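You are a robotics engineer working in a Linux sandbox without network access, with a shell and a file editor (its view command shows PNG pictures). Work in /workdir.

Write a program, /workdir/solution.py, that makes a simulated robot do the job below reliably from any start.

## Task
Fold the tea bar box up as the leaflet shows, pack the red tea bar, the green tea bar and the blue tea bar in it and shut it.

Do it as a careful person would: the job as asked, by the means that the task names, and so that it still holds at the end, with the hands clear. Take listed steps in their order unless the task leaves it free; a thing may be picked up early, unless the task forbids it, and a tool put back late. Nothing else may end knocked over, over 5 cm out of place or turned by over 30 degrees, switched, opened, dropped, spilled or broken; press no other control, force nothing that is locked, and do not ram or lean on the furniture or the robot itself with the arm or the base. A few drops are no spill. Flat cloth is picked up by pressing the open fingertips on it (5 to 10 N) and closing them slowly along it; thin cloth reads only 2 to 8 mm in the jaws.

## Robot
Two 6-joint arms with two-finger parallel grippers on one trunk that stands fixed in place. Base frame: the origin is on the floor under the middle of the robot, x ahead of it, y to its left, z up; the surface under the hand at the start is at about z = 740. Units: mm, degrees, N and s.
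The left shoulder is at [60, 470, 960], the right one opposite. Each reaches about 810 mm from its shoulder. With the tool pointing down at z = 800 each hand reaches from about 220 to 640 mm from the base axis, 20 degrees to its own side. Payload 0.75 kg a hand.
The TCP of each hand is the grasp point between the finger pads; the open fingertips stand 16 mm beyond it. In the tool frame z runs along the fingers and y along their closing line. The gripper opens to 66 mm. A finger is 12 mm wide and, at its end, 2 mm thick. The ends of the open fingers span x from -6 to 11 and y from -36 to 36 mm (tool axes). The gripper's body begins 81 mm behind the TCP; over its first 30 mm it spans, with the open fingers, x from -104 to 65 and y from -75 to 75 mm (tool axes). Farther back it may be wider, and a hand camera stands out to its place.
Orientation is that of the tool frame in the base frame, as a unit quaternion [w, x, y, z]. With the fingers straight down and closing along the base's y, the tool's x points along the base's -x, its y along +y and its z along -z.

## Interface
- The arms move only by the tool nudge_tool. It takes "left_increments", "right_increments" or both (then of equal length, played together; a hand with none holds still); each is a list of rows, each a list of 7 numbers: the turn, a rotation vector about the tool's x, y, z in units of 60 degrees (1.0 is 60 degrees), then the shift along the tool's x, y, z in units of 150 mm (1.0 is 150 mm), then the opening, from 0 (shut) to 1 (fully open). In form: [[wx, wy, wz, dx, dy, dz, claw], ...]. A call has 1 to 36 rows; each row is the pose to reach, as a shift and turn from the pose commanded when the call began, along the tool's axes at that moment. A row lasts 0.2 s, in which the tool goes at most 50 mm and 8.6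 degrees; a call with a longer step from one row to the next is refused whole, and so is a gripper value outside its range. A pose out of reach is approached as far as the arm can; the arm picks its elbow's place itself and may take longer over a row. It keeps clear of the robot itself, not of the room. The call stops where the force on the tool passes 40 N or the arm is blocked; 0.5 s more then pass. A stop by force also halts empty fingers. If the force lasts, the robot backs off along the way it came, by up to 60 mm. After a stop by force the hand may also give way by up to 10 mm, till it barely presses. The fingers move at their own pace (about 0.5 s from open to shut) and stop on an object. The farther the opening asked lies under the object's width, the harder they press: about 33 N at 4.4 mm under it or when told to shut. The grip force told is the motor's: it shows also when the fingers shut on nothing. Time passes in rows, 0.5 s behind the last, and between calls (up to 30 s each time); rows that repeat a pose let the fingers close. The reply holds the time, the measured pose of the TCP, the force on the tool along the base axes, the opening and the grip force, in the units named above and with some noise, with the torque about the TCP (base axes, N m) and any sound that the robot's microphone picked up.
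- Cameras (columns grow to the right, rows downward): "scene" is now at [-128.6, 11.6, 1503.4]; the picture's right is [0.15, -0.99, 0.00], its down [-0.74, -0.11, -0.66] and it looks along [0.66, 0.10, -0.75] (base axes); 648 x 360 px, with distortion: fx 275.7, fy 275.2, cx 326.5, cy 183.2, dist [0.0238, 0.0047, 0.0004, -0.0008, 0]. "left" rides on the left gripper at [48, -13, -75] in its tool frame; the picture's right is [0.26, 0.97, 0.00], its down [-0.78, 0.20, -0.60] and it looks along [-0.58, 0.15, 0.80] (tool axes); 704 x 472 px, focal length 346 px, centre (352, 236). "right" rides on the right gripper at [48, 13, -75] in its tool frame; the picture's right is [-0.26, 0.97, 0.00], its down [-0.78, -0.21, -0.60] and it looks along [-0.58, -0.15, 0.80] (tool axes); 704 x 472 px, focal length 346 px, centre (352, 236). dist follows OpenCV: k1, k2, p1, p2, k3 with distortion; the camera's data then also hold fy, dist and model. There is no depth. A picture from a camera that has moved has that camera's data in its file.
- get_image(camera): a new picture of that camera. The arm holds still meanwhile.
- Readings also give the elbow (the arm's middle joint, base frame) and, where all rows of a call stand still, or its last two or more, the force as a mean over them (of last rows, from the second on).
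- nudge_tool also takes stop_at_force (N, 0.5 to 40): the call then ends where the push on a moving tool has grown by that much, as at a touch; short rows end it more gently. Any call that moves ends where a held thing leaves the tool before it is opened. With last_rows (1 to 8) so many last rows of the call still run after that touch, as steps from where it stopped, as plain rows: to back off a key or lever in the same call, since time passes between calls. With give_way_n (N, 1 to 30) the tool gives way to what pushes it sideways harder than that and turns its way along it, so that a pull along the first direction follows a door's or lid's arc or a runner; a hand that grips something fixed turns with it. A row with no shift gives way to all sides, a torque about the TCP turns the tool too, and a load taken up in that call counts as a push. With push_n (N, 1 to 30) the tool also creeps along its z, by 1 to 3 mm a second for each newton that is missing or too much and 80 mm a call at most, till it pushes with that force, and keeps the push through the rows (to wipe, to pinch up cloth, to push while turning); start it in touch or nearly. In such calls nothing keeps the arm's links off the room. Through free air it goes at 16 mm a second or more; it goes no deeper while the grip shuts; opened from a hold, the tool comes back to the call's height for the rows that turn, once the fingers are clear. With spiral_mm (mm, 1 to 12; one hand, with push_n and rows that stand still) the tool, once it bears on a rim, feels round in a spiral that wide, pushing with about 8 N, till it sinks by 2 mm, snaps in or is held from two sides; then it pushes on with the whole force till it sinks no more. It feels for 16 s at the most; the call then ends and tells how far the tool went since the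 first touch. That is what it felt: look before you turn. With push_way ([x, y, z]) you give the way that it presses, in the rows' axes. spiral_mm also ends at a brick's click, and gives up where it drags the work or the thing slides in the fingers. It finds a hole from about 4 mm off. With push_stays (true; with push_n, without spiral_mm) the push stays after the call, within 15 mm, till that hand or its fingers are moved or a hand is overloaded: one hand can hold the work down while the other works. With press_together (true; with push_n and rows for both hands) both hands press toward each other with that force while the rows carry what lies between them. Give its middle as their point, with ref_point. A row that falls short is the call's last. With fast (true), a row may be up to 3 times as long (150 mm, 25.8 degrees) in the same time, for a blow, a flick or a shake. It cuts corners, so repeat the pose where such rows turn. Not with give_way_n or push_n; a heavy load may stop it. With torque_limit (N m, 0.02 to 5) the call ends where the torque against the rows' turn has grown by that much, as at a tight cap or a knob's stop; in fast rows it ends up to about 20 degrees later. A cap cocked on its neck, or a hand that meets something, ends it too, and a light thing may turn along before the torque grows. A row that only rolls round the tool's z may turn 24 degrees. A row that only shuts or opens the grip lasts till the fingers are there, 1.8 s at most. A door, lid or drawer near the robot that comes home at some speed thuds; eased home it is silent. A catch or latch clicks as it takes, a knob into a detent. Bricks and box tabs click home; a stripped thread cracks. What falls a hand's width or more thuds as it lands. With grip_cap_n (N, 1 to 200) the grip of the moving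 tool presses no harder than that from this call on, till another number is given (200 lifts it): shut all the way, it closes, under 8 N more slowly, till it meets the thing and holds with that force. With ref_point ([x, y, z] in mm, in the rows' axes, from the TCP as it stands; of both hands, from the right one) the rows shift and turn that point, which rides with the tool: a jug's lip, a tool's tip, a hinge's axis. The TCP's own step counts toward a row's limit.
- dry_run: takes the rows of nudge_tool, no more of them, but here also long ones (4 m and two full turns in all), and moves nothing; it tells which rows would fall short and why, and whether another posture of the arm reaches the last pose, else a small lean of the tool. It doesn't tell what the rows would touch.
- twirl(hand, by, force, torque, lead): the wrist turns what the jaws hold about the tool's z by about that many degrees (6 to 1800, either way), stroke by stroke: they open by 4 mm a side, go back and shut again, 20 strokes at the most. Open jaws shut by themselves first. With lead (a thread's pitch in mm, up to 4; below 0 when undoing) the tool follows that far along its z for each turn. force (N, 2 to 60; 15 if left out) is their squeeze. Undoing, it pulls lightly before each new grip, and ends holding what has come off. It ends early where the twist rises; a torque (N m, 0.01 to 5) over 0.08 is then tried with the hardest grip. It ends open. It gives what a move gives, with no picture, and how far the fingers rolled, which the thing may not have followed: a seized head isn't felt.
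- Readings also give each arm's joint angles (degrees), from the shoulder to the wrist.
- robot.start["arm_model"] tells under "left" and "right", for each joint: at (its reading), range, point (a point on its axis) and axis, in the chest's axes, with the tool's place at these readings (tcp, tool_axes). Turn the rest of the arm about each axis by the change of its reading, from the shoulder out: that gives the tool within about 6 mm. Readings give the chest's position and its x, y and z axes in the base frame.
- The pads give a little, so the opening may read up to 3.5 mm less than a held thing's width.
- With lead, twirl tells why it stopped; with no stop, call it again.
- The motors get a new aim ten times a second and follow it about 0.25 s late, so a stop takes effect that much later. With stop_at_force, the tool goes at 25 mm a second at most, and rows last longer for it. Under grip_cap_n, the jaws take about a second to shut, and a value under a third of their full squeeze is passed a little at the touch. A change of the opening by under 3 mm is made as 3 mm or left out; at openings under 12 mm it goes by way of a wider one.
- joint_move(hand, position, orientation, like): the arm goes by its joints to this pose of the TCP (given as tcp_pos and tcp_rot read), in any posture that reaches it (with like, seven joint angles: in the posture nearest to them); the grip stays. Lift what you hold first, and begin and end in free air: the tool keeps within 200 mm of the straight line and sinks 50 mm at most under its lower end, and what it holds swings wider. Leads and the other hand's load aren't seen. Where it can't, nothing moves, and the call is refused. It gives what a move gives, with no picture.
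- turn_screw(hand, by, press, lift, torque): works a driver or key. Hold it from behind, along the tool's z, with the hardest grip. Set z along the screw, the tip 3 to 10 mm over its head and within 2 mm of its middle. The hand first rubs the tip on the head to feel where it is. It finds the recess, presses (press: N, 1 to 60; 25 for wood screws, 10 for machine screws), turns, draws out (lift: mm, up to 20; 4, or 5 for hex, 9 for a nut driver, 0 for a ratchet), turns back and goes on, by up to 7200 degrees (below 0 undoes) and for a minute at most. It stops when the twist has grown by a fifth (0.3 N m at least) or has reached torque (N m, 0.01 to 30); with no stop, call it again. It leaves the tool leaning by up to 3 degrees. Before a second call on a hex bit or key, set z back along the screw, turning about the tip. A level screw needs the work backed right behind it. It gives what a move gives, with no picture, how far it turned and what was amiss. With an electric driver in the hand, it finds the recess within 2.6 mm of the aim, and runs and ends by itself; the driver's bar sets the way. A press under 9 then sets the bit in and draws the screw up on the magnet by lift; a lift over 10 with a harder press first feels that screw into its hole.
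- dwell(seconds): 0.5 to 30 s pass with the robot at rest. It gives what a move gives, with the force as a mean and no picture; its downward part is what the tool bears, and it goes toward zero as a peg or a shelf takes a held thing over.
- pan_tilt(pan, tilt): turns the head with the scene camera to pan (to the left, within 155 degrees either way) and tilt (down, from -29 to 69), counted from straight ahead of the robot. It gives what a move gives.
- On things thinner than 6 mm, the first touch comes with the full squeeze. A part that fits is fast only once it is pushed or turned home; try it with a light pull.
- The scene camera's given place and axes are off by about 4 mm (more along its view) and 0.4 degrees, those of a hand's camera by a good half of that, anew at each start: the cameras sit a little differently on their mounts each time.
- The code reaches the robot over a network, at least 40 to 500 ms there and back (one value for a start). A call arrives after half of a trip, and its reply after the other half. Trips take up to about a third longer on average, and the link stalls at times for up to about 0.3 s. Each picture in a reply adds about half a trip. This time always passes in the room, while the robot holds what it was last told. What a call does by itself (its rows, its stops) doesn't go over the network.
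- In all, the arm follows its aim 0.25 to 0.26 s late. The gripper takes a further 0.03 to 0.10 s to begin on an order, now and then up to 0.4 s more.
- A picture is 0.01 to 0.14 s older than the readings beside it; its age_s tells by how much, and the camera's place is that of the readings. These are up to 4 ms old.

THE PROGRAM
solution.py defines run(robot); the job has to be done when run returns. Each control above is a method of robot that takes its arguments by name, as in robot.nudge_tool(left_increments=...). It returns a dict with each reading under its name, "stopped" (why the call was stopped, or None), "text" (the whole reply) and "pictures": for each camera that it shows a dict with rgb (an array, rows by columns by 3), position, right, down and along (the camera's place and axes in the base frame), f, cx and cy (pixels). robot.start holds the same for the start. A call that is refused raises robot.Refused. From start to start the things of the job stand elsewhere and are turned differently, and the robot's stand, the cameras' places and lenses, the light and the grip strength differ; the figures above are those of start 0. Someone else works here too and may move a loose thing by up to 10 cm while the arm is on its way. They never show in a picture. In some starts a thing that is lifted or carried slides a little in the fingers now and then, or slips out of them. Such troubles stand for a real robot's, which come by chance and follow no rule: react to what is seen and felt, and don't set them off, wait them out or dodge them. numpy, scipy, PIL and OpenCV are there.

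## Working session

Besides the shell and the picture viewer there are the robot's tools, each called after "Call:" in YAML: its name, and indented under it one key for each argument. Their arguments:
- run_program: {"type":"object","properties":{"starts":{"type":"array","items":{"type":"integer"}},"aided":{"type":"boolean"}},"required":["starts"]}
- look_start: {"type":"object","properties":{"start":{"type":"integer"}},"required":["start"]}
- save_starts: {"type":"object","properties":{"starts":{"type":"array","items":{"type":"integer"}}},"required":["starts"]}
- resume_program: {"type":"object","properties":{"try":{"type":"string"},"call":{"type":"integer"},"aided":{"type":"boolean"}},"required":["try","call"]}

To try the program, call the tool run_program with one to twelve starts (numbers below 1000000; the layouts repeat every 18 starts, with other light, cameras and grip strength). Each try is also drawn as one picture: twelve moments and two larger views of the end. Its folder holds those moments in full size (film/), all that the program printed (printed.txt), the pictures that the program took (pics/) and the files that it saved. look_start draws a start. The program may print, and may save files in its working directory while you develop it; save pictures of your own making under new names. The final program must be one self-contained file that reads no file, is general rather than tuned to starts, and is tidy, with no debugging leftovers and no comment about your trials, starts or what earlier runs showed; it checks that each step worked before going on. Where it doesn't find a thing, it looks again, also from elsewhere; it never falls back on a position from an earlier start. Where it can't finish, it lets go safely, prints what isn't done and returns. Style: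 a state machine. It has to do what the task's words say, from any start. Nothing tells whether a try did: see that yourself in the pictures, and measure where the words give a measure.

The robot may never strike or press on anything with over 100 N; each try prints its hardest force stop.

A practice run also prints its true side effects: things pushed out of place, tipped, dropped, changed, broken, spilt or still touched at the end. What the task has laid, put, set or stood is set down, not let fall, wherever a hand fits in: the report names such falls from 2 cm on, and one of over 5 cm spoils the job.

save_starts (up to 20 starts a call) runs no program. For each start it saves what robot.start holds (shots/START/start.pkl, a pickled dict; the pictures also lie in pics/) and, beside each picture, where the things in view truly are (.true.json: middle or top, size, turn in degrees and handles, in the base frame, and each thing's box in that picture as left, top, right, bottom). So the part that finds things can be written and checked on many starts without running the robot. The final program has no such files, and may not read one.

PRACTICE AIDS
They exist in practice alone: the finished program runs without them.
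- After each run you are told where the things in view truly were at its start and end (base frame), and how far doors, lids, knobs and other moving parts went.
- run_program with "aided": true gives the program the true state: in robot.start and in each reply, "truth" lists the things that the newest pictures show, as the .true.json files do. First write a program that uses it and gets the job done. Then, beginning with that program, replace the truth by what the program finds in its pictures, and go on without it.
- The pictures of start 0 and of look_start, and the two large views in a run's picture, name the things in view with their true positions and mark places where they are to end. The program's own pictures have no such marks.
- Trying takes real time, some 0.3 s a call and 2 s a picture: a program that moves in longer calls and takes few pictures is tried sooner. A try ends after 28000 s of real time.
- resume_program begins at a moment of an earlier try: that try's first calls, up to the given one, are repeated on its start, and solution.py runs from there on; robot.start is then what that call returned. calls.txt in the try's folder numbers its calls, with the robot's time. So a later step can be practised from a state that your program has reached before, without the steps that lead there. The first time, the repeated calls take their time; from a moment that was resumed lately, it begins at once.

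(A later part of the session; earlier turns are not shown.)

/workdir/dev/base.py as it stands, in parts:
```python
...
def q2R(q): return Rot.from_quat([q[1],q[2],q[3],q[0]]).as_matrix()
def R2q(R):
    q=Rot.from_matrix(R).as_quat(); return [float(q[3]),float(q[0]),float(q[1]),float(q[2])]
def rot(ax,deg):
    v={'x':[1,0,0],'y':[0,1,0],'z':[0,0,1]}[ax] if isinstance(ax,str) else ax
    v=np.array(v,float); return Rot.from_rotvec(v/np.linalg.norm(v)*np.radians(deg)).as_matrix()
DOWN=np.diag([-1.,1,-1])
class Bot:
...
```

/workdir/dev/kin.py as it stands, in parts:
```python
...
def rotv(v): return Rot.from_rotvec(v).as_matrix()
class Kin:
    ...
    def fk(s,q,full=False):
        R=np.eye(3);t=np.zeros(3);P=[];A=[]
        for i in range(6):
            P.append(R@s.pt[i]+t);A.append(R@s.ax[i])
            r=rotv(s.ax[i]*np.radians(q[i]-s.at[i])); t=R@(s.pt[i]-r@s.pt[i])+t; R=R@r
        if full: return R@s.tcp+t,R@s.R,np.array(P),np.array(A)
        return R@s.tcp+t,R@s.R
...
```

```bash
cd /workdir; head -12 runs/004_start0/printed.txt | cut -c1-900; cat > dev/flat.py <<'EOF'
import cv2,numpy as np,json
from scipy.optimize import least_squares
from scipy.spatial.transform import Rotation as Rot
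from scipy.ndimage import map_coordinates as mc, gaussian_filter1d as gf
np.set_printoptions(precision=2,suppress=True,linewidth=200)
half=[[0,286],[65,286],[77.5,250],[82,249.2],[82,243],[119,229],[119,163],[111,148],[103,137],[96,129.5],[89,125],[82,123.3],[82,116.6],[86.5,116.6],[86.5,68.2],[89.6,68.2],[89.6,120.7],[120,120.7],[130,100],[130,68.2],[131.5,68.2],[131.5,-68.2],[130,-68.2],[130,-107],[120,-126],[89,-126],[89,-68.2],[87.5,-71.6],[87.5,-116.6],[83.5,-116.6],[83.5,-123.4],[80.5,-165.5],[64,-165.5],[62,-168.5],[32,-168.5],[30,-165.5],[0,-165.5]]
slot=[[29,-62.3],[29,-67],[65.5,-67],[65.5,-62.3],[29,-62.3]]
creases=[[[86.5,-60],[86.5,60]],[[0,71.6],[75,71.6]],[[0,-71.6],[25,-71.6]],[[0,116.6],[75,116.6]],[[0,249.2],[70,249.2]],[[82,130],[82,235]],[[95,68.2],[125,68.2]],[[95,-68.2],[125,-68.2]]]
class V:
  def __init__(v,d,Rb,cb):
    v.d=d; v.im=d['rgb'][...,::-1].copy()
    v.R=Rot.from_matrix(Rb.T@np.array([d['right'],d['down'],d['along']]).T).as_matrix(); v.p=Rb.T@(np.array(d['position'])-cb)
    g=cv2.GaussianBlur(v.im.astype('f4'),(0,0),0.7)+1
    v.c=np.log(g[...,2]/g[...,1]); v.l=g.mean(-1); v.dark=cv2.dilate(cv2.morphologyEx((v.l<65).astype('u1'),cv2.MORPH_OPEN,np.ones((9,9))),np.ones((9,9)))
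    v.t=np.zeros(6)
def proj(v,P,t=None):
    t=v.t if t is None else t
    R=Rot.from_rotvec(t[:3]).as_matrix()@v.R; Q=(np.c_[P,np.zeros(len(P))]-v.p-t[3:])@R
    return Q[:,:2]/np.maximum(Q[:,2:],1)*v.d['f']+[v.d['cx']-.5,v.d['cy']-.5]
def samples(poly,step=4):
    P=[];N=[]
    for s in(1,-1):
        q=np.array(poly,float)*[s,1]
        for A,B in zip(q[:-1],q[1:]):
            L=np.linalg.norm(B-A)
            if L<9: continue
            t=(B-A)/L
            for k in np.arange(3,L-2.9,step): P.append(A+t*k);N.append(s*np.array([-t[1],t[0]]))
    return np.array(P),np.array(N)
P,N=map(np.concatenate,zip(samples(half[:11]),samples(half[17:26]),samples(half[30:])))
CP=np.concatenate([samples(c)[0] for c in creases]);CN=np.concatenate([samples(c)[1] for c in creases])
def meas(v,P,N,r,crease=False):
    s=np.arange(-r,r+.01,0.2); Q=(P[:,None]+N[:,None]*s[None,:,None]).reshape(-1,2); uv=proj(v,Q)
    ok=((uv>2)&(uv<[701,469])).all(1)&(mc(v.dark,uv.T[::-1],order=0)==0); ok=ok.reshape(len(P),-1).all(1)
    if crease:
        l=gf(mc(v.l,uv.T[::-1],order=1).reshape(len(P),-1),6,axis=1); k=l.argmin(1); ok&=(k>2)&(k<len(s)-3)
    else:
        c=mc(v.c,uv.T[::-1],order=1).reshape(len(P),-1); g=-gf(c,3,axis=1,order=1); k=g.argmax(1); ok&=g.max(1)>0.01
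    return ok,proj(v,P+N*s[k][:,None])
def back(v,uv,t,z=0):
    R=Rot.from_rotvec(t[:3]).as_matrix()@v.R; d=np.c_[(uv-[v.d['cx']-.5,v.d['cy']-.5])/v.d['f'],np.ones(len(uv))]@R.T; o=v.p+t[3:]
    return (o+d*((z-o[2])/d[:,2])[:,None])[:,:2]
def zz(v,P,N): return np.where(((v.p[:2]-P)*N).sum(1)>0,-2.,0)
def fit(v):
    for r in (25,18,12,8,5,4,4):
        ok,uv=meas(v,P,N,r); ok2,uv2=meas(v,CP,CN,min(r,5),True)
        wc=0 if r>5 else .7
        z=zz(v,P,N)
        fun=lambda t: np.r_[((back(v,uv[ok],t,z[ok])-P[ok])*N[ok]).sum(1),wc*((back(v,uv2[ok2],t)-CP[ok2])*CN[ok2]).sum(1),t[:3]*(10 if r<8 else 60),t[3:]*(.03 if r<8 else .3)]
        res=least_squares(fun,v.t,loss='soft_l1',f_scale=.5); v.t=res.x
    v.ok,v.uv,v.ok2,v.uv2,v.z=ok,uv,ok2,uv2,z
    v.cov=np.linalg.inv(res.jac.T@res.jac)*.25
    return np.median(abs(fun(v.t))),ok.sum()
EOF
cat > /tmp/a.py <<'EOF'
import sys,pickle; sys.path.insert(0,'/workdir/dev')
from flat import *
from kin import *
out={}
for run in ('004_start0','004_start4'):
    L=pickle.load(open(f'/workdir/runs/{run}/log.pkl','rb')); T={t['name']:t for t in L['start']['truth']}
    cb=np.array(T['tea bar box']['centre'])+[0,0,2]; Rb=Rot.from_euler('z',T['tea bar box']['yaw'],degrees=True).as_matrix()
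    vs=[]
    for e in L['log']:
        v=V(e['im'],Rb,cb); m=fit(v); v.h=e['h']; v.q=np.array(e['r2'][v.h+'_joint angles'])[Kin.J]; v.m=m; v.r=e['r2']; v.qc=e['q']
        if run[-1]=='0': print(v.h,np.degrees(Rb@v.t[:3]),Rb@v.t[3:],round(m[0],2),m[1],np.sqrt(np.diag(v.cov))[3:])
        v.c=v.l=v.dark=v.im=None; v.d.pop('rgb'); vs.append(v)
    out[run]=(vs,L['start'],Rb,cb)
pickle.dump(out,open('/tmp/cal.pkl','wb'))
EOF
python3 /tmp/a.py
```

```text
left hand would fall short: row 2, 3 (row 2: the arm is stretched; short by 318.0 mm and 0.0 degrees; no clear posture reaches the last pose from here)
{'stopped': None, 'text': 'every row is in reach', 'every row is in reach': '', 'truth': [{'name': 'tea bar box', 'centre': [400.0, 58.0, 741.0], 'size': [173.0, 143.0, 3.0], 'yaw': -9.0, 'tilt': 0, 'foot_top_z': [740.0, 743.0]}, {'name': 'tea bar', 'centre': [568.0, -317.0, 749.0], 'size': [85.0, 38.0, 18.0], 'yaw': 29.0, 'tilt': 0, 'foot_top_z': [740.0, 758.0]}, {'name': 'tea bar box inside', 'top': [400.0, 60.0, 743.0], 'size': [146.0, 106.0], 'yaw': -9.0}, {'name': 'tea bar', 'centre': [413.0, -242.0, 749.0], 'size': [85.0, 38.0, 18.0], 'yaw': 169.0, 'tilt': 0, 'foot_top_z': [740.0, 758.0]}, {'name': 'tea bar', 'centre': [632.0, -202.0, 749.0], 'size': [85.0, 38.0, 18.0], 'yaw': -165.0, 'tilt': 0, 'foot_top_z': [740.0, 758.0]}, {'name': 'tea bar box inner wall', 'centre': [378.0, -86.0, 741.0], 'handles': [[376.0, -100.0, 741.0]], 'moves': 'turns', 'axis': [-0.99, 0.15, 0.0], 'pivot'
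left 3.5 [-2.7  0.9 -4.5] [-2.6  1.  -5.6] [ 0.2  0.5  0.2 -0.2  0.1  0.3] [55.  38.5 72.8  0.5 67.4 55.5] None
left 7.8 [-3.9  1.7 -8.9] [-3.8  1.6 -8.8] [ 0.2  0.7  0.5 -0.3  0.   0.5] [ 34.1  68.2  27.5  24.4 113.4 -55.9] None
left 12.3 [ -1.1   4.4 -14.1] [ -1.3   4.6 -13.6] [-0.3  1.8 -0.1  0.2  0.2 -0.3] [ 50.   21.4 105.3   2.3  40.4  66.3] None
left 15.7 [-2.   5.3 -7.7] [-2.   5.2 -7.6] [-0.1  0.4  0.9 -0.1 -0.1 -0.2] [57.6 27.5 85.7  2.6 70.2 77.6] None
left 19.2 [-5.8  3.4 -8.3] [-5.5  3.1 -8.2] [0.2 0.5 0.8 0.1 0.1 0.3] [52.7 31.2 82.5  0.4 66.6 31.6] None
left 22.5 [ -5.1   5.4 -10.4] [-5.   4.7 -9.9] [ 0.1  0.5  1.  -0.1  0.1  0.3] [47.4 46.1 64.5 16.9 69.6 29.6] None
left 26.9 [ -5.3   1.  -17. ] [ -6.    1.6 -18.9] [ 0.2  1.1  1.7 -0.2 -1.   0.2] [ 38.7  66.9  23.7  14.7 104.7 -88.4] None
left 32.1 [ -2.    6.8 -22.6] [ -2.2   6.8 -22.4] [-0.3  2.2 -0.   0.2  0.4 -0.4] [52.2 46.8 61.6  4.2 62.6 99.8] None
left 37.1 [ -6.6   2.  -16.8] [ -6.5   2.  -16.5] [ 0.3  1.9  0.3 -0.2 -0.2  0.3] [ 27.4  41.3  81.   22.5  67.8 -59.6] None
left 40.9 [  0.6   2.4 -13.3] [ -0.1   2.9 -13. ] [-0.2  1.6  0.3  0.  -0.2 -0.1] [49.9 21.5 92.1 15.8 71.8  9.5] None
left [ 1.59 -2.01 -1.77] [ 0.38 -1.43 -4.59] 0.29 62 [0.43 0.37 0.26]
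left [ 2.21 -0.78 -1.09] [-2.3  -5.02 -0.64] 0.21 79 [0.39 0.19 0.18]
left [ 1.5  -1.7  -2.45] [-0.31 -0.58 -4.26] 0.2 94 [0.27 0.22 0.25]
left [ 1.52 -2.14 -2.01] [ 0.61  0.79 -4.85] 0.27 113 [0.25 0.23 0.36]
left [ 1.42 -1.56 -1.84] [ 1.41 -1.88 -2.87] 0.28 65 [0.41 0.31 0.49]
left [ 1.61 -1.51 -1.85] [-0.15 -1.45 -5.2 ] 0.26 73 [0.56 0.57 0.2 ]
left [ 2.26 -0.78 -1.02] [-2.58 -3.53 -0.36] 0.22 77 [0.33 0.27 0.2 ]
left [ 2.02 -1.88 -1.69] [-0.96 -1.99 -5.13] 0.19 79 [0.27 0.17 0.17]
left [ 1.28  6.05 -4.16] [  1.35 -39.74  18.49] 0.77 50 [0.97 0.28 0.42]
left [ 1.61 -1.55 -1.82] [ 0.18 -1.61 -3.82] 0.21 153 [0.31 0.3  0.42]
left [ 0.33  0.46 -0.57] [29.77 58.88 16.79] 0.67 61 [0.56 0.33 0.41]
left [ 1.79 -2.   -1.65] [-1.01 -1.47 -5.9 ] 0.2 95 [0.33 0.18 0.17]
left [ 1.9  -0.31 -1.94] [-0.12 -4.16 -0.79] 0.29 36 [0.49 0.16 0.23]
left [ 0.97 -1.3  -2.63] [ 4.01 -3.8   0.01] 0.28 118 [0.29 0.23 0.29]
left [ 1.61 -0.47 -2.36] [-1.26 -2.43 -2.42] 0.2 121 [0.28 0.19 0.36]
left [ 1.64 -1.68 -1.74] [ 1.01 -1.95 -4.66] 0.2 77 [0.63 0.36 0.21]
left [ 1.34 -1.94 -1.77] [-0.13 -1.23 -4.2 ] 0.2 111 [0.18 0.39 0.22]
left [ 1.35 -2.21 -1.91] [-0.04  0.06 -5.55] 0.28 170 [0.15 0.2  0.22]
left [ 1.35 -1.82 -1.59] [-0.37 -2.13 -2.92] 0.27 90 [0.34 0.47 0.23]
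left [ 1.62 -0.71 -2.13] [ 0.85 -3.56 -1.61] 0.2 93 [0.44 0.15 0.44]
left [ 1.28 -2.08 -1.5 ] [-1.24 -0.67 -3.6 ] 0.2 128 [0.18 0.16 0.19]
left [ 1.58 -0.9  -2.05] [ 1.38 -2.42 -0.08] 0.28 81 [0.28 0.17 0.2 ]
right [ 0.02 -5.02  0.62] [-14.28   2.95  -3.61] 0.19 36 [0.91 0.79 0.3 ]
right [-0.51 -2.94  3.37] [-4.32  6.39 -2.88] 0.26 76 [0.18 0.18 0.17]
right [-1.54 -2.75  3.14] [-3.68  9.34  1.48] 0.2 138 [0.21 0.15 0.21]
right [-0.73 -2.51  2.71] [-4.52  8.73  0.78] 0.21 69 [0.54 0.46 0.18]
right [-0.66 -2.92  2.24] [-6.29  6.13 -5.17] 0.2 113 [0.3  0.36 0.25]
right [-1.31 -3.15  2.42] [-6.18  3.29 -6.49] 0.25 94 [0.24 0.13 0.1 ]
right [-1.23 -2.95  2.75] [-3.7   6.74 -0.45] 0.2 83 [0.3  0.16 0.2 ]
right [-0.87 -2.94  1.21] [-8.02  6.   -8.17] 0.2 62 [0.71 0.5  0.13]
right [-1.12 -2.17  3.49] [-3.42 10.5   1.85] 0.2 101 [0.53 0.27 0.19]
right [-1.09 -2.37  3.62] [-4.82  9.06  0.76] 0.27 70 [0.45 0.21 0.23]
right [-0.73 -2.76  3.77] [-5.41  7.19 -2.37] 0.21 52 [0.32 0.17 0.14]
right [-0.71 -3.07  3.32] [-6.16  5.1  -4.97] 0.21 86 [0.27 0.47 0.32]
right [-1.06 -3.32  2.84] [-7.59  3.34 -6.67] 0.21 111 [0.19 0.18 0.25]
right [-0.57 -2.97  3.55] [-4.52  7.18 -3.07] 0.22 105 [0.2  0.14 0.15]
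right [-0.79 -3.67  2.94] [-8.36  5.15 -6.69] 0.21 145 [0.15 0.21 0.18]
right [-0.65 -3.12  2.35] [-8.08  7.53 -4.63] 0.2 94 [0.16 0.35 0.27]
right [-1.19 -2.94  2.68] [-3.36  5.86 -1.81] 0.2 108 [0.23 0.13 0.16]
right [-0.9  -2.86  2.96] [-3.    7.22 -1.31] 0.21 103 [0.23 0.14 0.13]
right [-0.74 -3.36  3.33] [-9.07  5.84 -5.23] 0.38 103 [0.16 0.29 0.22]
right [-1.36 -3.39  2.66] [-8.71  3.73 -7.61] 0.2 106 [0.22 0.15 0.17]
right [-0.56 -2.74  2.67] [-4.09  6.47 -1.99] 0.2 66 [0.26 0.22 0.18]
right [-0.72 -3.18  2.13] [-8.25  6.45 -5.51] 0.21 76 [0.55 0.36 0.29]
```

```bash
cd /workdir; cat > /tmp/b.py <<'EOF'
import sys,pickle; sys.path.insert(0,'/workdir/dev')
from flat import *
from kin import *
out=pickle.load(open('/tmp/cal.pkl','rb'))
def tau(k,q):
    p,R,P,A=k.fk(q,True)
    ms=[(0.8,P[1]*.3+P[2]*.7,1),(0.35,P[2]*.4+P[3]*.6,2),(0.35,P[3]*.3+P[4]*.7,3),(.1,P[4]*.5+P[5]*.5,4),(.6,P[5]+R@[-5,0,10],5)]
    return np.array([sum(np.cross(c-P[j],[0,0,-9.81*m])@A[j] for m,c,l in ms if l>=j) for j in range(6)])/1000
for run,(vs,start,Rb,cb) in out.items():
  for h in('left','right'):
    k=Kin(start,h); W=[v for v in vs if v.h==h and v.m[0]<.4]
    for v in W:
        v.Rt=Rb@rotv(v.t[:3])@v.R; v.pt=Rb@(v.p+v.t[3:])+cb; v.Rn=Rb@v.R; v.pn=Rb@v.p+cb
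        v.p0,v.R0=k.fk(v.q); v.tau=tau(k,v.q)
        v.Rc=v.R0.T@v.Rn; v.pc=v.R0.T@(v.pn-v.p0)
        v.W=np.linalg.cholesky(np.linalg.inv(v.cov+np.diag([1e-6]*3+[.03]*3))).T
    print(run,h,len(W),np.mean([v.pc for v in W],0),np.std([v.pc for v in W],0), 'tau',np.mean([v.tau for v in W],0),np.std([v.tau for v in W],0))
    def err(x,v,use):
        dq=x[:6]+use[0]*x[6:12]*v.tau+use[1]*x[12:18]*np.tanh(v.tau/.05)+use[2]*x[27:33]*(v.q-60)/100
        p,R=k.fk(v.q+dq); Rc=R@rotv(np.radians(x[18:21]))@v.Rc; pc=p+R@(v.pc+x[21:24])
        Z=rotv([0,0,np.radians(x[26])]); Rc=Z@Rc; pc=Z@(pc-cb)+cb+[x[24],x[25],0]
        return np.r_[Rb.T@Rot.from_matrix(v.Rt@Rc.T).as_rotvec(),Rb.T@(v.pt-pc)], v.pt-v.Rt@v.Rc.T@v.pc-(pc-Rc@v.Rc.T@v.pc)
    for use in ([0,0,0],[1,0,0],[1,1,0],[1,1,1]):
        sig=np.r_[[3]*6,[1]*6,[1]*6,[.3]*3,[2]*3,.5,.5,.4,[1]*6]
        r=least_squares(lambda x:np.concatenate([v.W@err(x,v,use)[0] for v in W]+[x/sig]),np.zeros(33),loss='soft_l1',f_scale=2)
        x=r.x; E=np.array([err(x,v,use)[0] for v in W]); T=np.array([err(x,v,use)[1] for v in W])
        print(use,'cost %.0f'%r.cost,'rot',np.degrees(E[:,:3].std(0)),'tcp',T.std(0),'off',x[:6],'comp',x[7:11],'bl',x[13:17],'cam',x[18:24],x[27:] if use[2] else '')
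        if use==[1,1,0]:
            D=[]
            for v in W:
                p,R,P,A=k.fk(v.q,True); J=np.r_[Rb.T@A.T,Rb.T@np.cross(A,v.pn-P).T]; D.append(np.degrees(np.linalg.solve(J,err(x,v,use)[0])))
            D=np.array(D); C=np.array([v.qc-v.q for v in W]); C-=C.mean(0)
            print('   joint resid',D.std(0),'corr with cmd err',np.array([np.corrcoef(D[:,j],C[:,j])[0,1] for j in range(6)]))
EOF
python3 /tmp/b.py
```

```text
004_start0 left 20 [ 47.64 -12.09 -74.08] [0.45 0.34 0.25] tau [ 0.    7.46  2.98 -0.07 -0.09  0.  ] [0.   0.98 0.23 0.13 0.15 0.01]
[0, 0, 0] cost 80 rot [0.08 0.1  0.06] tcp [0.33 0.35 0.44] off [ 0.74 -0.02  0.13 -2.49  0.42  0.26] comp [ 0.  0.  0. -0.] bl [-0. -0. -0. -0.] cam [ 0.2  -0.4   0.01 -1.56 -1.18  2.29] 
[1, 0, 0] cost 71 rot [0.09 0.09 0.06] tcp [0.36 0.36 0.36] off [ 0.71 -0.14 -0.27 -2.5   0.32  0.22] comp [ 0.    0.19 -0.01 -0.14] bl [ 0. -0. -0.  0.] cam [ 0.2  -0.38  0.01 -1.51 -1.24  2.32] 
[1, 1, 0] cost 66 rot [0.08 0.09 0.06] tcp [0.35 0.35 0.36] off [ 0.71 -0.15 -0.25 -2.48  0.39  0.2 ] comp [ 0.01  0.17 -0.16 -0.06] bl [-0.02 -0.03  0.06  0.01] cam [ 0.2  -0.37  0.01 -1.53 -1.24  2.65] 
   joint resid [0.06 0.14 0.27 0.09 0.21 0.12] corr with cmd err [ 0.15 -0.1  -0.19 -0.45 -0.26 -0.18]
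[1, 1, 1] cost 59 rot [0.07 0.09 0.06] tcp [0.36 0.34 0.31] off [ 0.72 -0.46 -0.47 -2.74  0.48  0.2 ] comp [ 0.07  0.14 -0.7  -0.2 ] bl [-0.05 -0.05  0.07  0.01] cam [ 0.2  -0.38  0.01 -1.41 -1.23  2.16] [-0.29 -0.41  0.12 -0.43 -0.11 -0.03]
004_start0 right 22 [ 48.02  12.34 -75.67] [0.45 0.41 0.31] tau [ 0.    8.24  3.18 -0.04  0.    0.  ] [0.   0.64 0.15 0.22 0.11 0.01]
[0, 0, 0] cost 139 rot [0.35 0.33 0.2 ] tcp [0.39 0.52 1.09] off [ 1.41  0.54 -0.29 -3.03 -1.11 -1.43] comp [-0.  0. -0. -0.] bl [ 0. -0.  0. -0.] cam [ 0.1  -0.14 -0.05  0.86  0.51 -1.05] 
[1, 0, 0] cost 132 rot [0.35 0.32 0.2 ] tcp [0.37 0.53 1.04] off [ 1.4   0.79 -0.92 -3.02 -1.15 -1.44] comp [-0.04  0.23  0.17 -0.05] bl [ 0. -0. -0. -0.] cam [ 0.11 -0.13 -0.05  0.91  0.46 -0.8 ] 
[1, 1, 0] cost 131 rot [0.35 0.32 0.2 ] tcp [0.36 0.53 1.04] off [ 1.41  0.69 -0.82 -3.03 -1.12 -1.44] comp [-0.04  0.22  0.14 -0.16] bl [ 0.08 -0.09  0.02  0.02] cam [ 0.11 -0.14 -0.05  0.89  0.44 -0.63] 
   joint resid [0.07 0.77 1.33 0.14 0.82 0.66] corr with cmd err [ 0.18 -0.28 -0.33  0.19 -0.31 -0.24]
[1, 1, 1] cost 129 rot [0.35 0.32 0.2 ] tcp [0.37 0.53 1.05] off [ 1.4   0.43 -0.55 -3.13 -1.12 -1.42] comp [ 0.    0.1  -0.06  0.09] bl [ 0.05 -0.06  0.03  0.01] cam [ 0.1  -0.14 -0.05  0.99  0.46 -0.98] [-0.17 -0.29 -0.1  -0.18  0.04  0.03]
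004_start4 left 22 [ 47.62 -12.87 -74.06] [0.45 0.31 0.27] tau [ 0.    7.9   3.1  -0.1  -0.06  0.  ] [0.   0.81 0.24 0.15 0.12 0.01]
[0, 0, 0] cost 103 rot [0.11 0.11 0.11] tcp [0.54 0.42 0.49] off [ 0.52  0.13 -0.17 -0.58 -0.8   1.92] comp [-0.  0.  0. -0.] bl [ 0. -0.  0.  0.] cam [-0.12  0.09 -0.05  1.72  1.04 -3.47] 
[1, 0, 0] cost 86 rot [0.12 0.1  0.12] tcp [0.57 0.43 0.38] off [ 0.49 -0.04 -0.69 -0.61 -0.93  1.91] comp [ 0.    0.25  0.01 -0.2 ] bl [ 0. -0.  0. -0.] cam [-0.09  0.12 -0.05  1.84  1.04 -3.52] 
[1, 1, 0] cost 85 rot [0.12 0.1  0.12] tcp [0.56 0.44 0.38] off [ 0.49 -0.04 -0.62 -0.6  -0.93  1.91] comp [ 0.01  0.24 -0.1  -0.23] bl [-0.   -0.07  0.04  0.01] cam [-0.09  0.12 -0.05  1.83  1.02 -3.5 ] 
   joint resid [0.09 0.19 0.38 0.12 0.28 0.21] corr with cmd err [0.03 0.12 0.31 0.18 0.21 0.14]
[1, 1, 1] cost 82 rot [0.12 0.1  0.12] tcp [0.52 0.47 0.39] off [ 0.5   0.08 -0.31 -0.61 -0.95  1.95] comp [-0.03  0.21 -0.12 -0.34] bl [ 0.01 -0.03  0.04  0.02] cam [-0.08  0.13 -0.05  1.68  1.07 -2.96] [ 0.31  0.17 -0.21 -0.   -0.22  0.03]
004_start4 right 22 [ 47.42  12.9  -75.6 ] [0.44 0.54 0.3 ] tau [ 0.    7.83  3.08  0.02 -0.02 -0.  ] [0.   0.73 0.16 0.2  0.15 0.01]
[0, 0, 0] cost 113 rot [0.13 0.14 0.08] tcp [0.47 0.63 0.46] off [ 0.76  0.18 -0.43 -0.29 -1.33  4.02] comp [ 0.  0. -0. -0.] bl [-0. -0.  0.  0.] cam [-0.    0.01  0.04 -2.5  -0.99  4.18] 
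[1, 0, 0] cost 107 rot [0.12 0.15 0.08] tcp [0.48 0.64 0.45] off [ 0.74  0.08 -0.55 -0.3  -1.35  4.  ] comp [-0.01  0.08  0.33  0.1 ] bl [-0.  0.  0. -0.] cam [ 0.01  0.02  0.05 -2.48 -1.02  4.73] 
[1, 1, 0] cost 105 rot [0.12 0.16 0.08] tcp [0.49 0.64 0.45] off [ 0.75  0.01 -0.47 -0.31 -1.31  4.02] comp [-0.    0.07  0.3   0.23] bl [ 0.   -0.05  0.04 -0.01] cam [ 0.    0.02  0.05 -2.52 -1.02  5.07] 
   joint resid [0.12 0.21 0.48 0.17 0.25 0.22] corr with cmd err [ 0.22 -0.02 -0.06  0.19 -0.07 -0.32]
[1, 1, 1] cost 103 rot [0.13 0.16 0.07] tcp [0.47 0.65 0.43] off [ 0.75  0.22 -0.42 -0.3  -1.33  4.03] comp [-0.04  0.1   0.31  0.15] bl [ 0.02 -0.05  0.03 -0.01] cam [ 0.    0.02  0.05 -2.62 -1.    5.42] [ 0.21  0.22 -0.07  0.01 -0.1   0.  ]
```

```bash
cd /workdir; cat > dev/kin.py <<'EOF'
import numpy as np
from scipy.spatial.transform import Rotation as Rot
def rotv(v):
    a=np.sqrt(v[0]*v[0]+v[1]*v[1]+v[2]*v[2])
    if a<1e-12: return np.eye(3)
    x,y,z=v[0]/a,v[1]/a,v[2]/a; K=np.array([[0,-z,y],[z,0,-x],[-y,x,0]])
    return np.eye(3)+np.sin(a)*K+(1-np.cos(a))*K@K
class Kin:
    J=[0,1,3,4,5,6]
    def __init__(s,start,h):
        m=start['arm_model'][h]; sg=1 if h=='left' else -1
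        s.at=np.array(m['at'])[s.J]; s.range=np.array(m['range'])[s.J]
        s.pt=np.array([[60,470*sg,912],[60,470*sg,960],[119.55,470*sg,1260],[119.55,470*sg,1460],[119.55,470*sg,1560],[119.55,470*sg,1664.7]])
        s.ax=np.array([[0,0,-sg],[0,1,0],[0,1,0],[0,0,-sg],[0,1,0],[0,0,-1.]])
        s.tcp=np.array([119.55,470*sg,1759.75]); s.R=np.eye(3)
    def fk(s,q,full=False):
        R=np.eye(3);t=np.zeros(3);P=[];A=[]
        for i in range(6):
            P.append(R@s.pt[i]+t);A.append(R@s.ax[i])
            r=rotv(s.ax[i]*np.radians(q[i])); t=R@(s.pt[i]-r@s.pt[i])+t; R=R@r
        if full: return R@s.tcp+t,R@s.R,np.array(P),np.array(A)
        return R@s.tcp+t,R@s.R
    def ik(s,p,R,q0):
        q=np.array(q0,float)
        for it in range(60):
            pp,RR,P,A=s.fk(q,True); e=np.r_[p-pp,200*Rot.from_matrix(R@RR.T).as_rotvec()]
            if np.linalg.norm(e)<.02: break
            J=np.r_[np.cross(A,pp-P).T,200*A.T]; d=np.degrees(J.T@np.linalg.solve(J@J.T+25*np.eye(6),e))
            q=np.clip(q+d*min(1,15/abs(d).max()),s.range[:,0],s.range[:,1])
        return q,np.linalg.norm(e)
EOF
cat > /tmp/a.py <<'EOF'
import sys,pickle; sys.path.insert(0,'/workdir/dev')
from kin import *
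from base import q2R
np.set_printoptions(precision=2,suppress=True,linewidth=200)
for run in ('004_start0','004_start4'):
  L=pickle.load(open(f'/workdir/runs/{run}/log.pkl','rb'))
  for h in('left','right'):
    k=Kin(L['start'],h); D=[];T=[];E=[];Q=[]
    for e in L['log']:
        if e['h']!=h: continue
        r=e['r2']; q=np.array(r[h+'_joint angles'])[k.J]; p,R,P,A=k.fk(q,True)
        E.append(np.r_[p-r[h+'_tcp_pos'],np.degrees(Rot.from_matrix(R@q2R(r[h+'_tcp_rot']).T).as_rotvec())])
        qc,_=k.ik(e['p'],e['R'],q); q,_=k.ik(np.array(r[h+'_tcp_pos']),R,q)
        J=np.r_[np.cross(A,p-P).T/1000,A.T]; T.append(J.T@np.r_[r[h+'_force'],r[h+'_moment']]); D.append(q-qc); Q.append(q)
    D=np.array(D);T=np.array(T); print(run,h,'fk err',np.mean(E,0),np.std(E,0))
    for j in range(6):
        c=np.polyfit(D[:,j],T[:,j],1); print('  ',j,'k Nm/deg %.2f zero %.2f res %.2f'%(c[0],-c[1]/c[0],np.std(T[:,j]-np.polyval(c,D[:,j]))),'D',np.percentile(D[:,j],[0,15,85,100]),'T',np.percentile(T[:,j],[0,15,85,100]))
EOF
python3 /tmp/a.py
```

```text
004_start0 left fk err [ 0.04  0.09 -0.03  0.    0.01 -0.04] [0.28 0.25 0.23 0.05 0.06 0.06]
   0 k Nm/deg 0.40 zero 0.08 res 0.28 D [-0.33 -0.23  0.27  0.38] T [-0.49 -0.32  0.13  0.84]
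   1 k Nm/deg 0.13 zero 0.38 res 0.34 D [0.31 0.55 1.9  2.24] T [-0.82 -0.17  0.51  0.73]
   2 k Nm/deg 0.58 zero 0.56 res 0.60 D [-0.14 -0.01  0.91  1.91] T [-1.13 -0.81  0.69  1.  ]
   3 k Nm/deg -0.21 zero -0.09 res 0.10 D [-0.44 -0.23  0.2   0.51] T [-0.22 -0.1   0.1   0.23]
   4 k Nm/deg 0.18 zero 0.32 res 0.53 D [-1.05 -0.28  0.23  0.43] T [-0.87 -0.64  0.57  0.84]
   5 k Nm/deg 0.08 zero -0.11 res 0.02 D [-0.59 -0.43  0.3   0.46] T [-0.05 -0.02  0.03  0.07]
004_start0 right fk err [ -0.03  -0.07  -0.06  10.3   -7.77 -27.79] [ 0.3   0.24  0.4  32.56 24.34 95.92]
   0 k Nm/deg 0.30 zero -0.10 res 0.34 D [-0.33 -0.23  0.23  0.33] T [-0.76 -0.3   0.42  0.61]
   1 k Nm/deg -0.07 zero 4.15 res 0.43 D [0.23 0.4  2.15 2.38] T [-0.71 -0.19  0.74  0.87]
   2 k Nm/deg 1.22 zero 0.48 res 0.53 D [-0.29 -0.05  1.15  1.6 ] T [-1.27 -0.93  1.08  1.33]
   3 k Nm/deg 0.02 zero -0.80 res 0.10 D [-0.52 -0.41  0.21  0.59] T [-0.13 -0.08  0.13  0.2 ]
   4 k Nm/deg -1.05 zero 0.17 res 0.65 D [-0.44 -0.26  0.39  0.51] T [-1.07 -0.82  0.92  1.22]
   5 k Nm/deg 0.00 zero -43.80 res 0.03 D [-179.89 -114.98   91.31  167.96] T [-0.06 -0.04  0.05  0.07]
004_start4 left fk err [-0.11 -0.03 -0.1  -0.01  0.02 -0.05] [0.29 0.29 0.27 0.07 0.05 0.06]
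   0 k Nm/deg 0.22 zero 0.01 res 0.28 D [-0.3  -0.22  0.28  0.36] T [-0.56 -0.26  0.29  0.43]
   1 k Nm/deg -0.19 zero 2.39 res 0.32 D [0.35 0.44 2.15 2.27] T [-0.33 -0.23  0.6   0.91]
   2 k Nm/deg 1.24 zero 0.45 res 0.55 D [-0.16  0.02  1.    1.68] T [-1.3  -0.89  0.94  1.24]
   3 k Nm/deg 0.01 zero -1.52 res 0.09 D [-0.54 -0.21  0.16  0.24] T [-0.2  -0.05  0.1   0.18]
   4 k Nm/deg -0.11 zero 0.34 res 0.63 D [-0.67 -0.17  0.32  0.58] T [-0.85 -0.7   0.7   0.93]
   5 k Nm/deg 0.09 zero -0.15 res 0.02 D [-0.54 -0.43  0.26  0.43] T [-0.05 -0.04  0.03  0.07]
004_start4 right fk err [ -0.06   0.02   0.07  11.06 -10.66  12.52] [ 0.24  0.27  0.24 27.71 20.66 99.84]
   0 k Nm/deg 0.31 zero 0.37 res 0.29 D [-0.39 -0.33  0.32  0.36] T [-0.64 -0.45  0.14  0.5 ]
   1 k Nm/deg -0.05 zero 3.74 res 0.30 D [0.34 0.52 2.01 2.23] T [-0.51 -0.15  0.43  0.69]
   2 k Nm/deg 1.41 zero 0.50 res 0.38 D [-0.36  0.02  1.05  1.33] T [-1.14 -0.81  0.92  1.05]
   3 k Nm/deg 0.02 zero 1.14 res 0.08 D [-0.45 -0.17  0.42  0.91] T [-0.19 -0.1   0.07  0.15]
   4 k Nm/deg -1.13 zero 0.11 res 0.53 D [-0.46 -0.26  0.24  0.64] T [-0.88 -0.6   0.76  0.86]
   5 k Nm/deg 0.00 zero 32.29 res 0.04 D [-128.5  -109.03  123.31  140.35] T [-0.06 -0.05  0.05  0.06]
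```

```bash
cd /workdir; sed -i 's/\[0,1,0\],\[0,0,-1.\]\])/[0,1,0],[0,0,-1.*sg]])/' dev/kin.py; cat dev/base.py dev/kin.py > solution.py; cat >> solution.py <<'EOF'
def run(robot):
    rng=np.random.default_rng(1); log=[]
    b=Bot(robot)
    def go(h,k,poses,tag,**kw):
        rows=[list(np.degrees(Rot.from_matrix(b.R[h].T@R).as_rotvec())/60)+list(b.R[h].T@(p-b.p[h])/150)+[0] for p,R in poses]
        r=robot.nudge_tool(**{h+'_increments':rows},**kw); b.p[h],b.R[h]=poses[-1]; r.pop('truth',0)
        log.append(dict(h=h,tag=tag,p=b.p[h],R=b.R[h],r=r,n=len(rows))); return r
    for h,sg in (('left',1),('right',-1)):
        k=Kin(robot.start,h)
        p0=np.array([430,sg*200,880.]); R0=rot('z',-sg*30)@rot('y',-20)@DOWN
        robot.joint_move(hand=h,position=list(p0),orientation=R2q(R0)); b.p[h],b.R[h]=p0,R0
        q0,_=k.ik(p0,R0,k.at); q=q0
        for i in range(40):
            amp=[6,3,1,.4][i%4]
            qn=(q0 if i%4==0 else q)+rng.uniform(-amp,amp,6)
            n=int(rng.choice([3,6,12])); hold=int(rng.choice([0,0,2]))
            go(h,k,[k.fk(q+(qn-q)*t) for t in list(np.arange(1,n+1)/n)+[1]*hold],('free',hold)); q=qn
            if i%5==0:
                r=robot.dwell(seconds=1.5); r.pop('truth',0); log.append(dict(h=h,tag=('dwell',0),p=b.p[h],R=b.R[h],r=r,n=0))
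        p0=np.array([[430,380,800.],[300,-330,800]][sg<0]); R0=DOWN
        robot.joint_move(hand=h,position=list(p0),orientation=R2q(R0)); b.p[h],b.R[h]=p0,R0
        for z in list(range(790,719,-5))+list(range(725,800,5)):
            p=p0.copy(); p[2]=z
            r=go(h,k,[(p,R0)]*3,('press',z))
            if r['stopped']: break
        robot.joint_move(hand=h,position=[330,sg*400,950],orientation=R2q(R0))
    pickle.dump(dict(log=log,start=robot.start),open('log.pkl','wb'))
EOF
cat > /tmp/a.py <<'EOF'
import sys,pickle; sys.path.insert(0,'/workdir/dev')
from kin import *
from base import q2R
np.set_printoptions(precision=2,suppress=True,linewidth=200)
L=pickle.load(open(f'/workdir/runs/{sys.argv[1]}/log.pkl','rb'))
t0=0
import cv2
img=np.full((700,1500,3),255,'u1')
for hi,h in enumerate(('left','right')):
    k=Kin(L['start'],h); qp=None
    for e in L['log']:
        if e['h']!=h: continue
        r=e['r']; q=np.array(r[h+'_joint angles'])[k.J]; qc,_=k.ik(e['p'],e['R'],q)
        if qp is not None:
          if e['tag'][0]=='free':
            for j in range(6):
                cv2.circle(img,(int(125+250*j+np.clip((q-qp)[j],-6,6)*18),int(175+350*hi-(q-qc)[j]*60)),3,(0,0,255) if e['tag'][1] else (255,0,0),-1)
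          if e['tag'][0]=='dwell' and h=='left': print('dwell',q-qp)
        if e['tag'][0]=='press' and e['tag'][1]%10==0: print(h,e['tag'][1],np.array(r[h+'_tcp_pos'])-[e['p'][0],e['p'][1],0],r[h+'_force'],q-qc,round(r['time']-t0,1),r['stopped'])
        qp=q; t0=r['time']
    for j in range(6):
        cv2.line(img,(125+250*j,0),(125+250*j,700),(0,0,0))
    for g in range(-2,3): cv2.line(img,(0,175+350*hi-60*g),(1500,175+350*hi-60*g),(0,0,0) if g==0 else (200,200,200))
cv2.imwrite('/tmp/m.png',img)
EOF
```

```text
(no output)
```

Call:
run_program:
  starts: [0]

```text
start 0: the program ran to its end; ended at 254 s after 122 calls; force stops 2, the hardest at 56 N; side effects: none; picture: runs/005_start0/film.png
truly, at the start (base frame, mm): tea bar box middle [400.0, 58.0, 741.0], turned -9.0 degrees; tea bar middle [568.0, -317.0, 749.0], turned 29.0 degrees; tea bar box inside top [400.0, 60.0, 743.0], turned -9.0 degrees; tea bar middle [413.0, -242.0, 749.0], turned 169.0 degrees; tea bar middle [632.0, -202.0, 749.0], turned -165.0 degrees; tea bar box inner wall middle [378.0, -86.0, 741.0], turned to 0.0 degrees (shut 90.0, open 0.0); tea bar box wall top middle [382.0, -61.0, 741.0], turned to -0.0 degrees (shut 90.0, open 0.0); tea bar box left side middle [292.0, 74.0, 741.0], turned to 0.0 degrees (shut 90.0, open 0.0); tea bar box front wall middle [386.0, -35.0, 741.0], turned to -0.0 degrees (shut 90.0, open 0.0); tea bar box right front ear middle [493.0, -54.0, 741.0], turned to -0.0 degrees (shut 90.0, open 0.0); tea bar box left back ear middle [306.0, 167.0, 741.0], turned to 0.0 degrees (shut 90.0, open 0.0); tea bar box left front ear middle [278.0, -21.0, 741.0], turned to -0.0 degrees (shut 90.0, open 0.0); tea bar box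 back wall middle [414.0, 151.0, 741.0], turned to -0.0 degrees (shut 90.0, open 0.0); tea bar box left lid wing middle [330.0, 257.0, 741.0], turned to 0.0 degrees (shut 90.0, open 0.0); tea bar box lid middle [428.0, 239.0, 741.0], turned to -0.0 degrees (shut 90.0, open 0.0); tea bar box right side middle [508.0, 42.0, 741.0], turned to 0.0 degrees (shut 90.0, open 0.0)
truly, at the end (base frame, mm): tea bar box middle [400.0, 58.0, 741.0], turned -9.0 degrees; tea bar middle [568.0, -317.0, 749.0], turned 29.0 degrees; tea bar box inside top [400.0, 60.0, 743.0], turned -9.0 degrees; tea bar middle [413.0, -242.0, 749.0], turned 169.0 degrees; tea bar middle [632.0, -202.0, 749.0], turned -165.0 degrees; tea bar box lid flap middle [440.0, 323.0, 741.0], turned to 0.0 degrees (shut 90.0, open 0.0); tea bar box left lid wing middle [330.0, 257.0, 741.0], turned to 0.0 degrees (shut 90.0, open 0.0); tea bar box lid middle [428.0, 239.0, 741.0], turned to -0.0 degrees (shut 90.0, open 0.0); tea bar box left back ear middle [306.0, 167.0, 741.0], turned to 0.0 degrees (shut 90.0, open 0.0); tea bar box right lid wing middle [526.0, 227.0, 741.0], turned to 0.0 degrees (shut 90.0, open 0.0); tea bar box back wall middle [414.0, 151.0, 741.0], turned to -0.0 degrees (shut 90.0, open 0.0); tea bar box inner wall middle [378.0, -86.0, 741.0], turned to 0.0 degrees (shut 90.0, open 0.0); tea bar box left side middle [292.0, 74.0, 741.0], turned to 0.0 degrees (shut 90.0, open 0.0); tea bar box right back ear middle [522.0, 134.0, 741.0], turned to 0.0 degrees (shut 90.0, open 0.0); tea bar box wall top middle [382.0, -61.0, 741.0], turned to -0.0 degrees (shut 90.0, open 0.0); tea bar box front wall middle [386.0, -35.0, 741.0], turned to -0.0 degrees (shut 90.0, open 0.0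)
truly, parts that move: tea bar box inner wall turns from 90 (shut) to 0 (open) degrees: 0 at the start, 0 to 0 on the way, 0 at the end; tea bar box wall top turns from 90 (shut) to 0 (open) degrees: -0 at the start, -0 to -0 on the way, -0 at the end; tea bar box left side turns from 90 (shut) to 0 (open) degrees: 0 at the start, 0 to 0 on the way, 0 at the end; tea bar box front wall turns from 90 (shut) to 0 (open) degrees: -0 at the start, -0 to -0 on the way, -0 at the end; tea bar box right front ear turns from 90 (shut) to 0 (open) degrees: -0 at the start, -0 to -0 on the way, -0 at the end; tea bar box left back ear turns from 90 (shut) to 0 (open) degrees: 0 at the start, 0 to 0 on the way, 0 at the end; tea bar box left front ear turns from 90 (shut) to 0 (open) degrees: -0 at the start, -0 to -0 on the way, -0 at the end; tea bar box back wall turns from 90 (shut) to 0 (open) degrees: -0 at the start, -0 to -0 on the way, -0 at the end
```

```bash
cd /workdir; python3 /tmp/a.py 005_start0; python3 -c "
import pickle
L=pickle.load(open('runs/005_start0/log.pkl','rb'))
for e in L['log']:
    if e['r']['stopped']: print(e['tag'],e['r']['text'][:600])
t=0
for e in L['log'][:30]:
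    print(e['n'],e['tag'],round(e['r']['time']-t-.2*e['n'],1),end='; ');t=e['r']['time']
"
```

```text
dwell [ 0.   0.1 -0.1  0.   0.   0. ]
dwell [ 0.  -0.1  0.   0.   0.   0. ]
dwell [ 0.   0.   0.   0.   0.  -0.1]
dwell [0. 0. 0. 0. 0. 0.]
dwell [ 0.  -0.1 -0.1  0.   0.   0. ]
dwell [ 0.  -0.1  0.1  0.  -0.2  0.1]
dwell [0.  0.1 0.  0.  0.  0.1]
dwell [ 0.1  0.   0.1 -0.1  0.   0.1]
left 790 [ -2.4  -0.3 787.6] [0.5, -0.8, 1.1] [ 0.03  0.24  0.13  0.2   0.04 -0.47] 2.6 None
left 780 [ -2.3  -0.5 778.3] [0.4, 0.1, 1.2] [ 0.03  0.22  0.07  0.2   0.31 -0.47] 1.3 None
left 770 [ -2.4  -0.3 767.6] [1.3, 0.1, 0.9] [ 0.03  0.26  0.08  0.2   0.16 -0.47] 1.3 None
left 760 [ -3.2   0.  757.8] [0.2, 0.0, 1.5] [ 0.03  0.27  0.15  0.2   0.29 -0.47] 1.3 None
left 750 [ -2.9   0.1 755.6] [-7.7, 2.1, 22.6] [ 0.03 -0.95  0.18  0.3   1.37 -0.47] 1.3 None
left 740 [ -2.6   2.  755.8] [-0.1, 0.7, 1.3] [-0.27 -2.7   0.48  0.3   2.62 -0.57] 1.1 stopped in row 2 (left hand): the force on the tool passed its limit at 56 N (the readings are from after the stop); the commanded pose is now the measured one
right 790 [ -0.8   1.6 789.6] [0.6, 0.3, 1.3] [ 0.34  0.31 -0.31  0.1   0.39 -0.26] 2.8 None
right 780 [ -1.4   1.2 779.3] [0.4, 0.2, 1.4] [ 0.34  0.26 -0.19  0.1   0.34 -0.16] 1.3 None
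right 770 [ -1.1   1.4 768.7] [1.0, 0.2, 1.7] [ 0.34  0.36 -0.21  0.1   0.25 -0.16] 1.3 None
right 760 [ -1.1   1.  758.8] [0.2, 0.2, 1.3] [ 0.24  0.41 -0.24  0.1   0.23 -0.16] 1.3 None
right 750 [ -1.3   0.3 756.9] [-2.5, -3.9, 13.8] [ 0.34 -1.47  0.1  -0.6   1.57 -0.16] 1.2 stopped in row 3 (right hand): the force on the tool passed its limit at 55 N (the readings are from after the stop); the commanded pose is now the measured one
('press', 740) time: 125.5
left_tcp_pos: [427.4, 382.0, 755.8]
left_tcp_rot: [-0.004, -0.001, 1.0, -0.001]
left_force: [-0.1, 0.7, 1.3]
left_moment: [0.01, 0.03, 0.03]
left_grip_width: 0.0
left_gripper_force: 0.1
left_joint angles: [13.4, 28.8, 0.0, 113.7, 0.3, 37.9, 13.1]
left_elbow: [252.1, 424.0, 1193.7]
right_tcp_pos: [395.4, -228.2, 1000.5]
right_tcp_rot: [-0.01, -0.002, 1.0, -0.006]
right_force: [-0.1, -0.5, -0.4]
right_moment: [-0.01, 0.01, -0.04]
right_grip_width: 66.1
right_gripper_force: 0.1
right_joint angles: [35.7, 12.1, 0.0, 85.8, 0.1, 83.5, 35.5]
right_elbow: [158.0, -399.0, 1241.0]
left joint
('press', 750) time: 252.0
left_tcp_pos: [327.3, 400.2, 945.4]
left_tcp_rot: [-0.008, 0.001, 1.0, 0.002]
left_force: [0.0, 0.2, -0.1]
left_mean force: [-0.04, -0.03, -0.15]
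left_moment: [0.0, 0.01, 0.01]
left_grip_width: 0.0
left_gripper_force: 0.1
left_joint angles: [14.6, -10.3, 0.0, 124.0, 0.1, 67.3, 14.4]
left_elbow: [64.8, 468.8, 1266.0]
right_tcp_pos: [298.7, -329.7, 756.9]
right_tcp_rot: [0.0, -0.009, 1.0, -0.003]
right_force: [-2.5, -3.9, 13.8]
right_mean force: [-8.03, -5.93, 36.14]
right_moment: [-0.05, 0.15, 0.06]
right_grip_width: 0.0
right_gripper_force: 0.1
right_joint angles: [30.6, 17.8, 0.0,
5 ('free', 2) 2.7; 0 ('dwell', 0) 2.2; 8 ('free', 2) 0.7; 5 ('free', 2) 0.7; 12 ('free', 0) 0.7; 6 ('free', 0) 0.8; 14 ('free', 2) 0.7; 0 ('dwell', 0) 2.2; 3 ('free', 0) 0.7; 6 ('free', 0) 0.7; 12 ('free', 0) 0.8; 14 ('free', 2) 0.7; 8 ('free', 2) 0.7; 0 ('dwell', 0) 2.1; 12 ('free', 0) 0.7; 5 ('free', 2) 0.8; 6 ('free', 0) 0.7; 5 ('free', 2) 0.7; 3 ('free', 0) 0.7; 0 ('dwell', 0) 2.2; 6 ('free', 0) 0.7; 6 ('free', 0) 0.7; 5 ('free', 2) 0.7; 6 ('free', 0) 0.7; 12 ('free', 0) 0.7; 0 ('dwell', 0) 2.2; 8 ('free', 2) 0.7; 6 ('free', 0) 0.7; 14 ('free', 2) 0.7; 6 ('free', 0) 0.7; 
```

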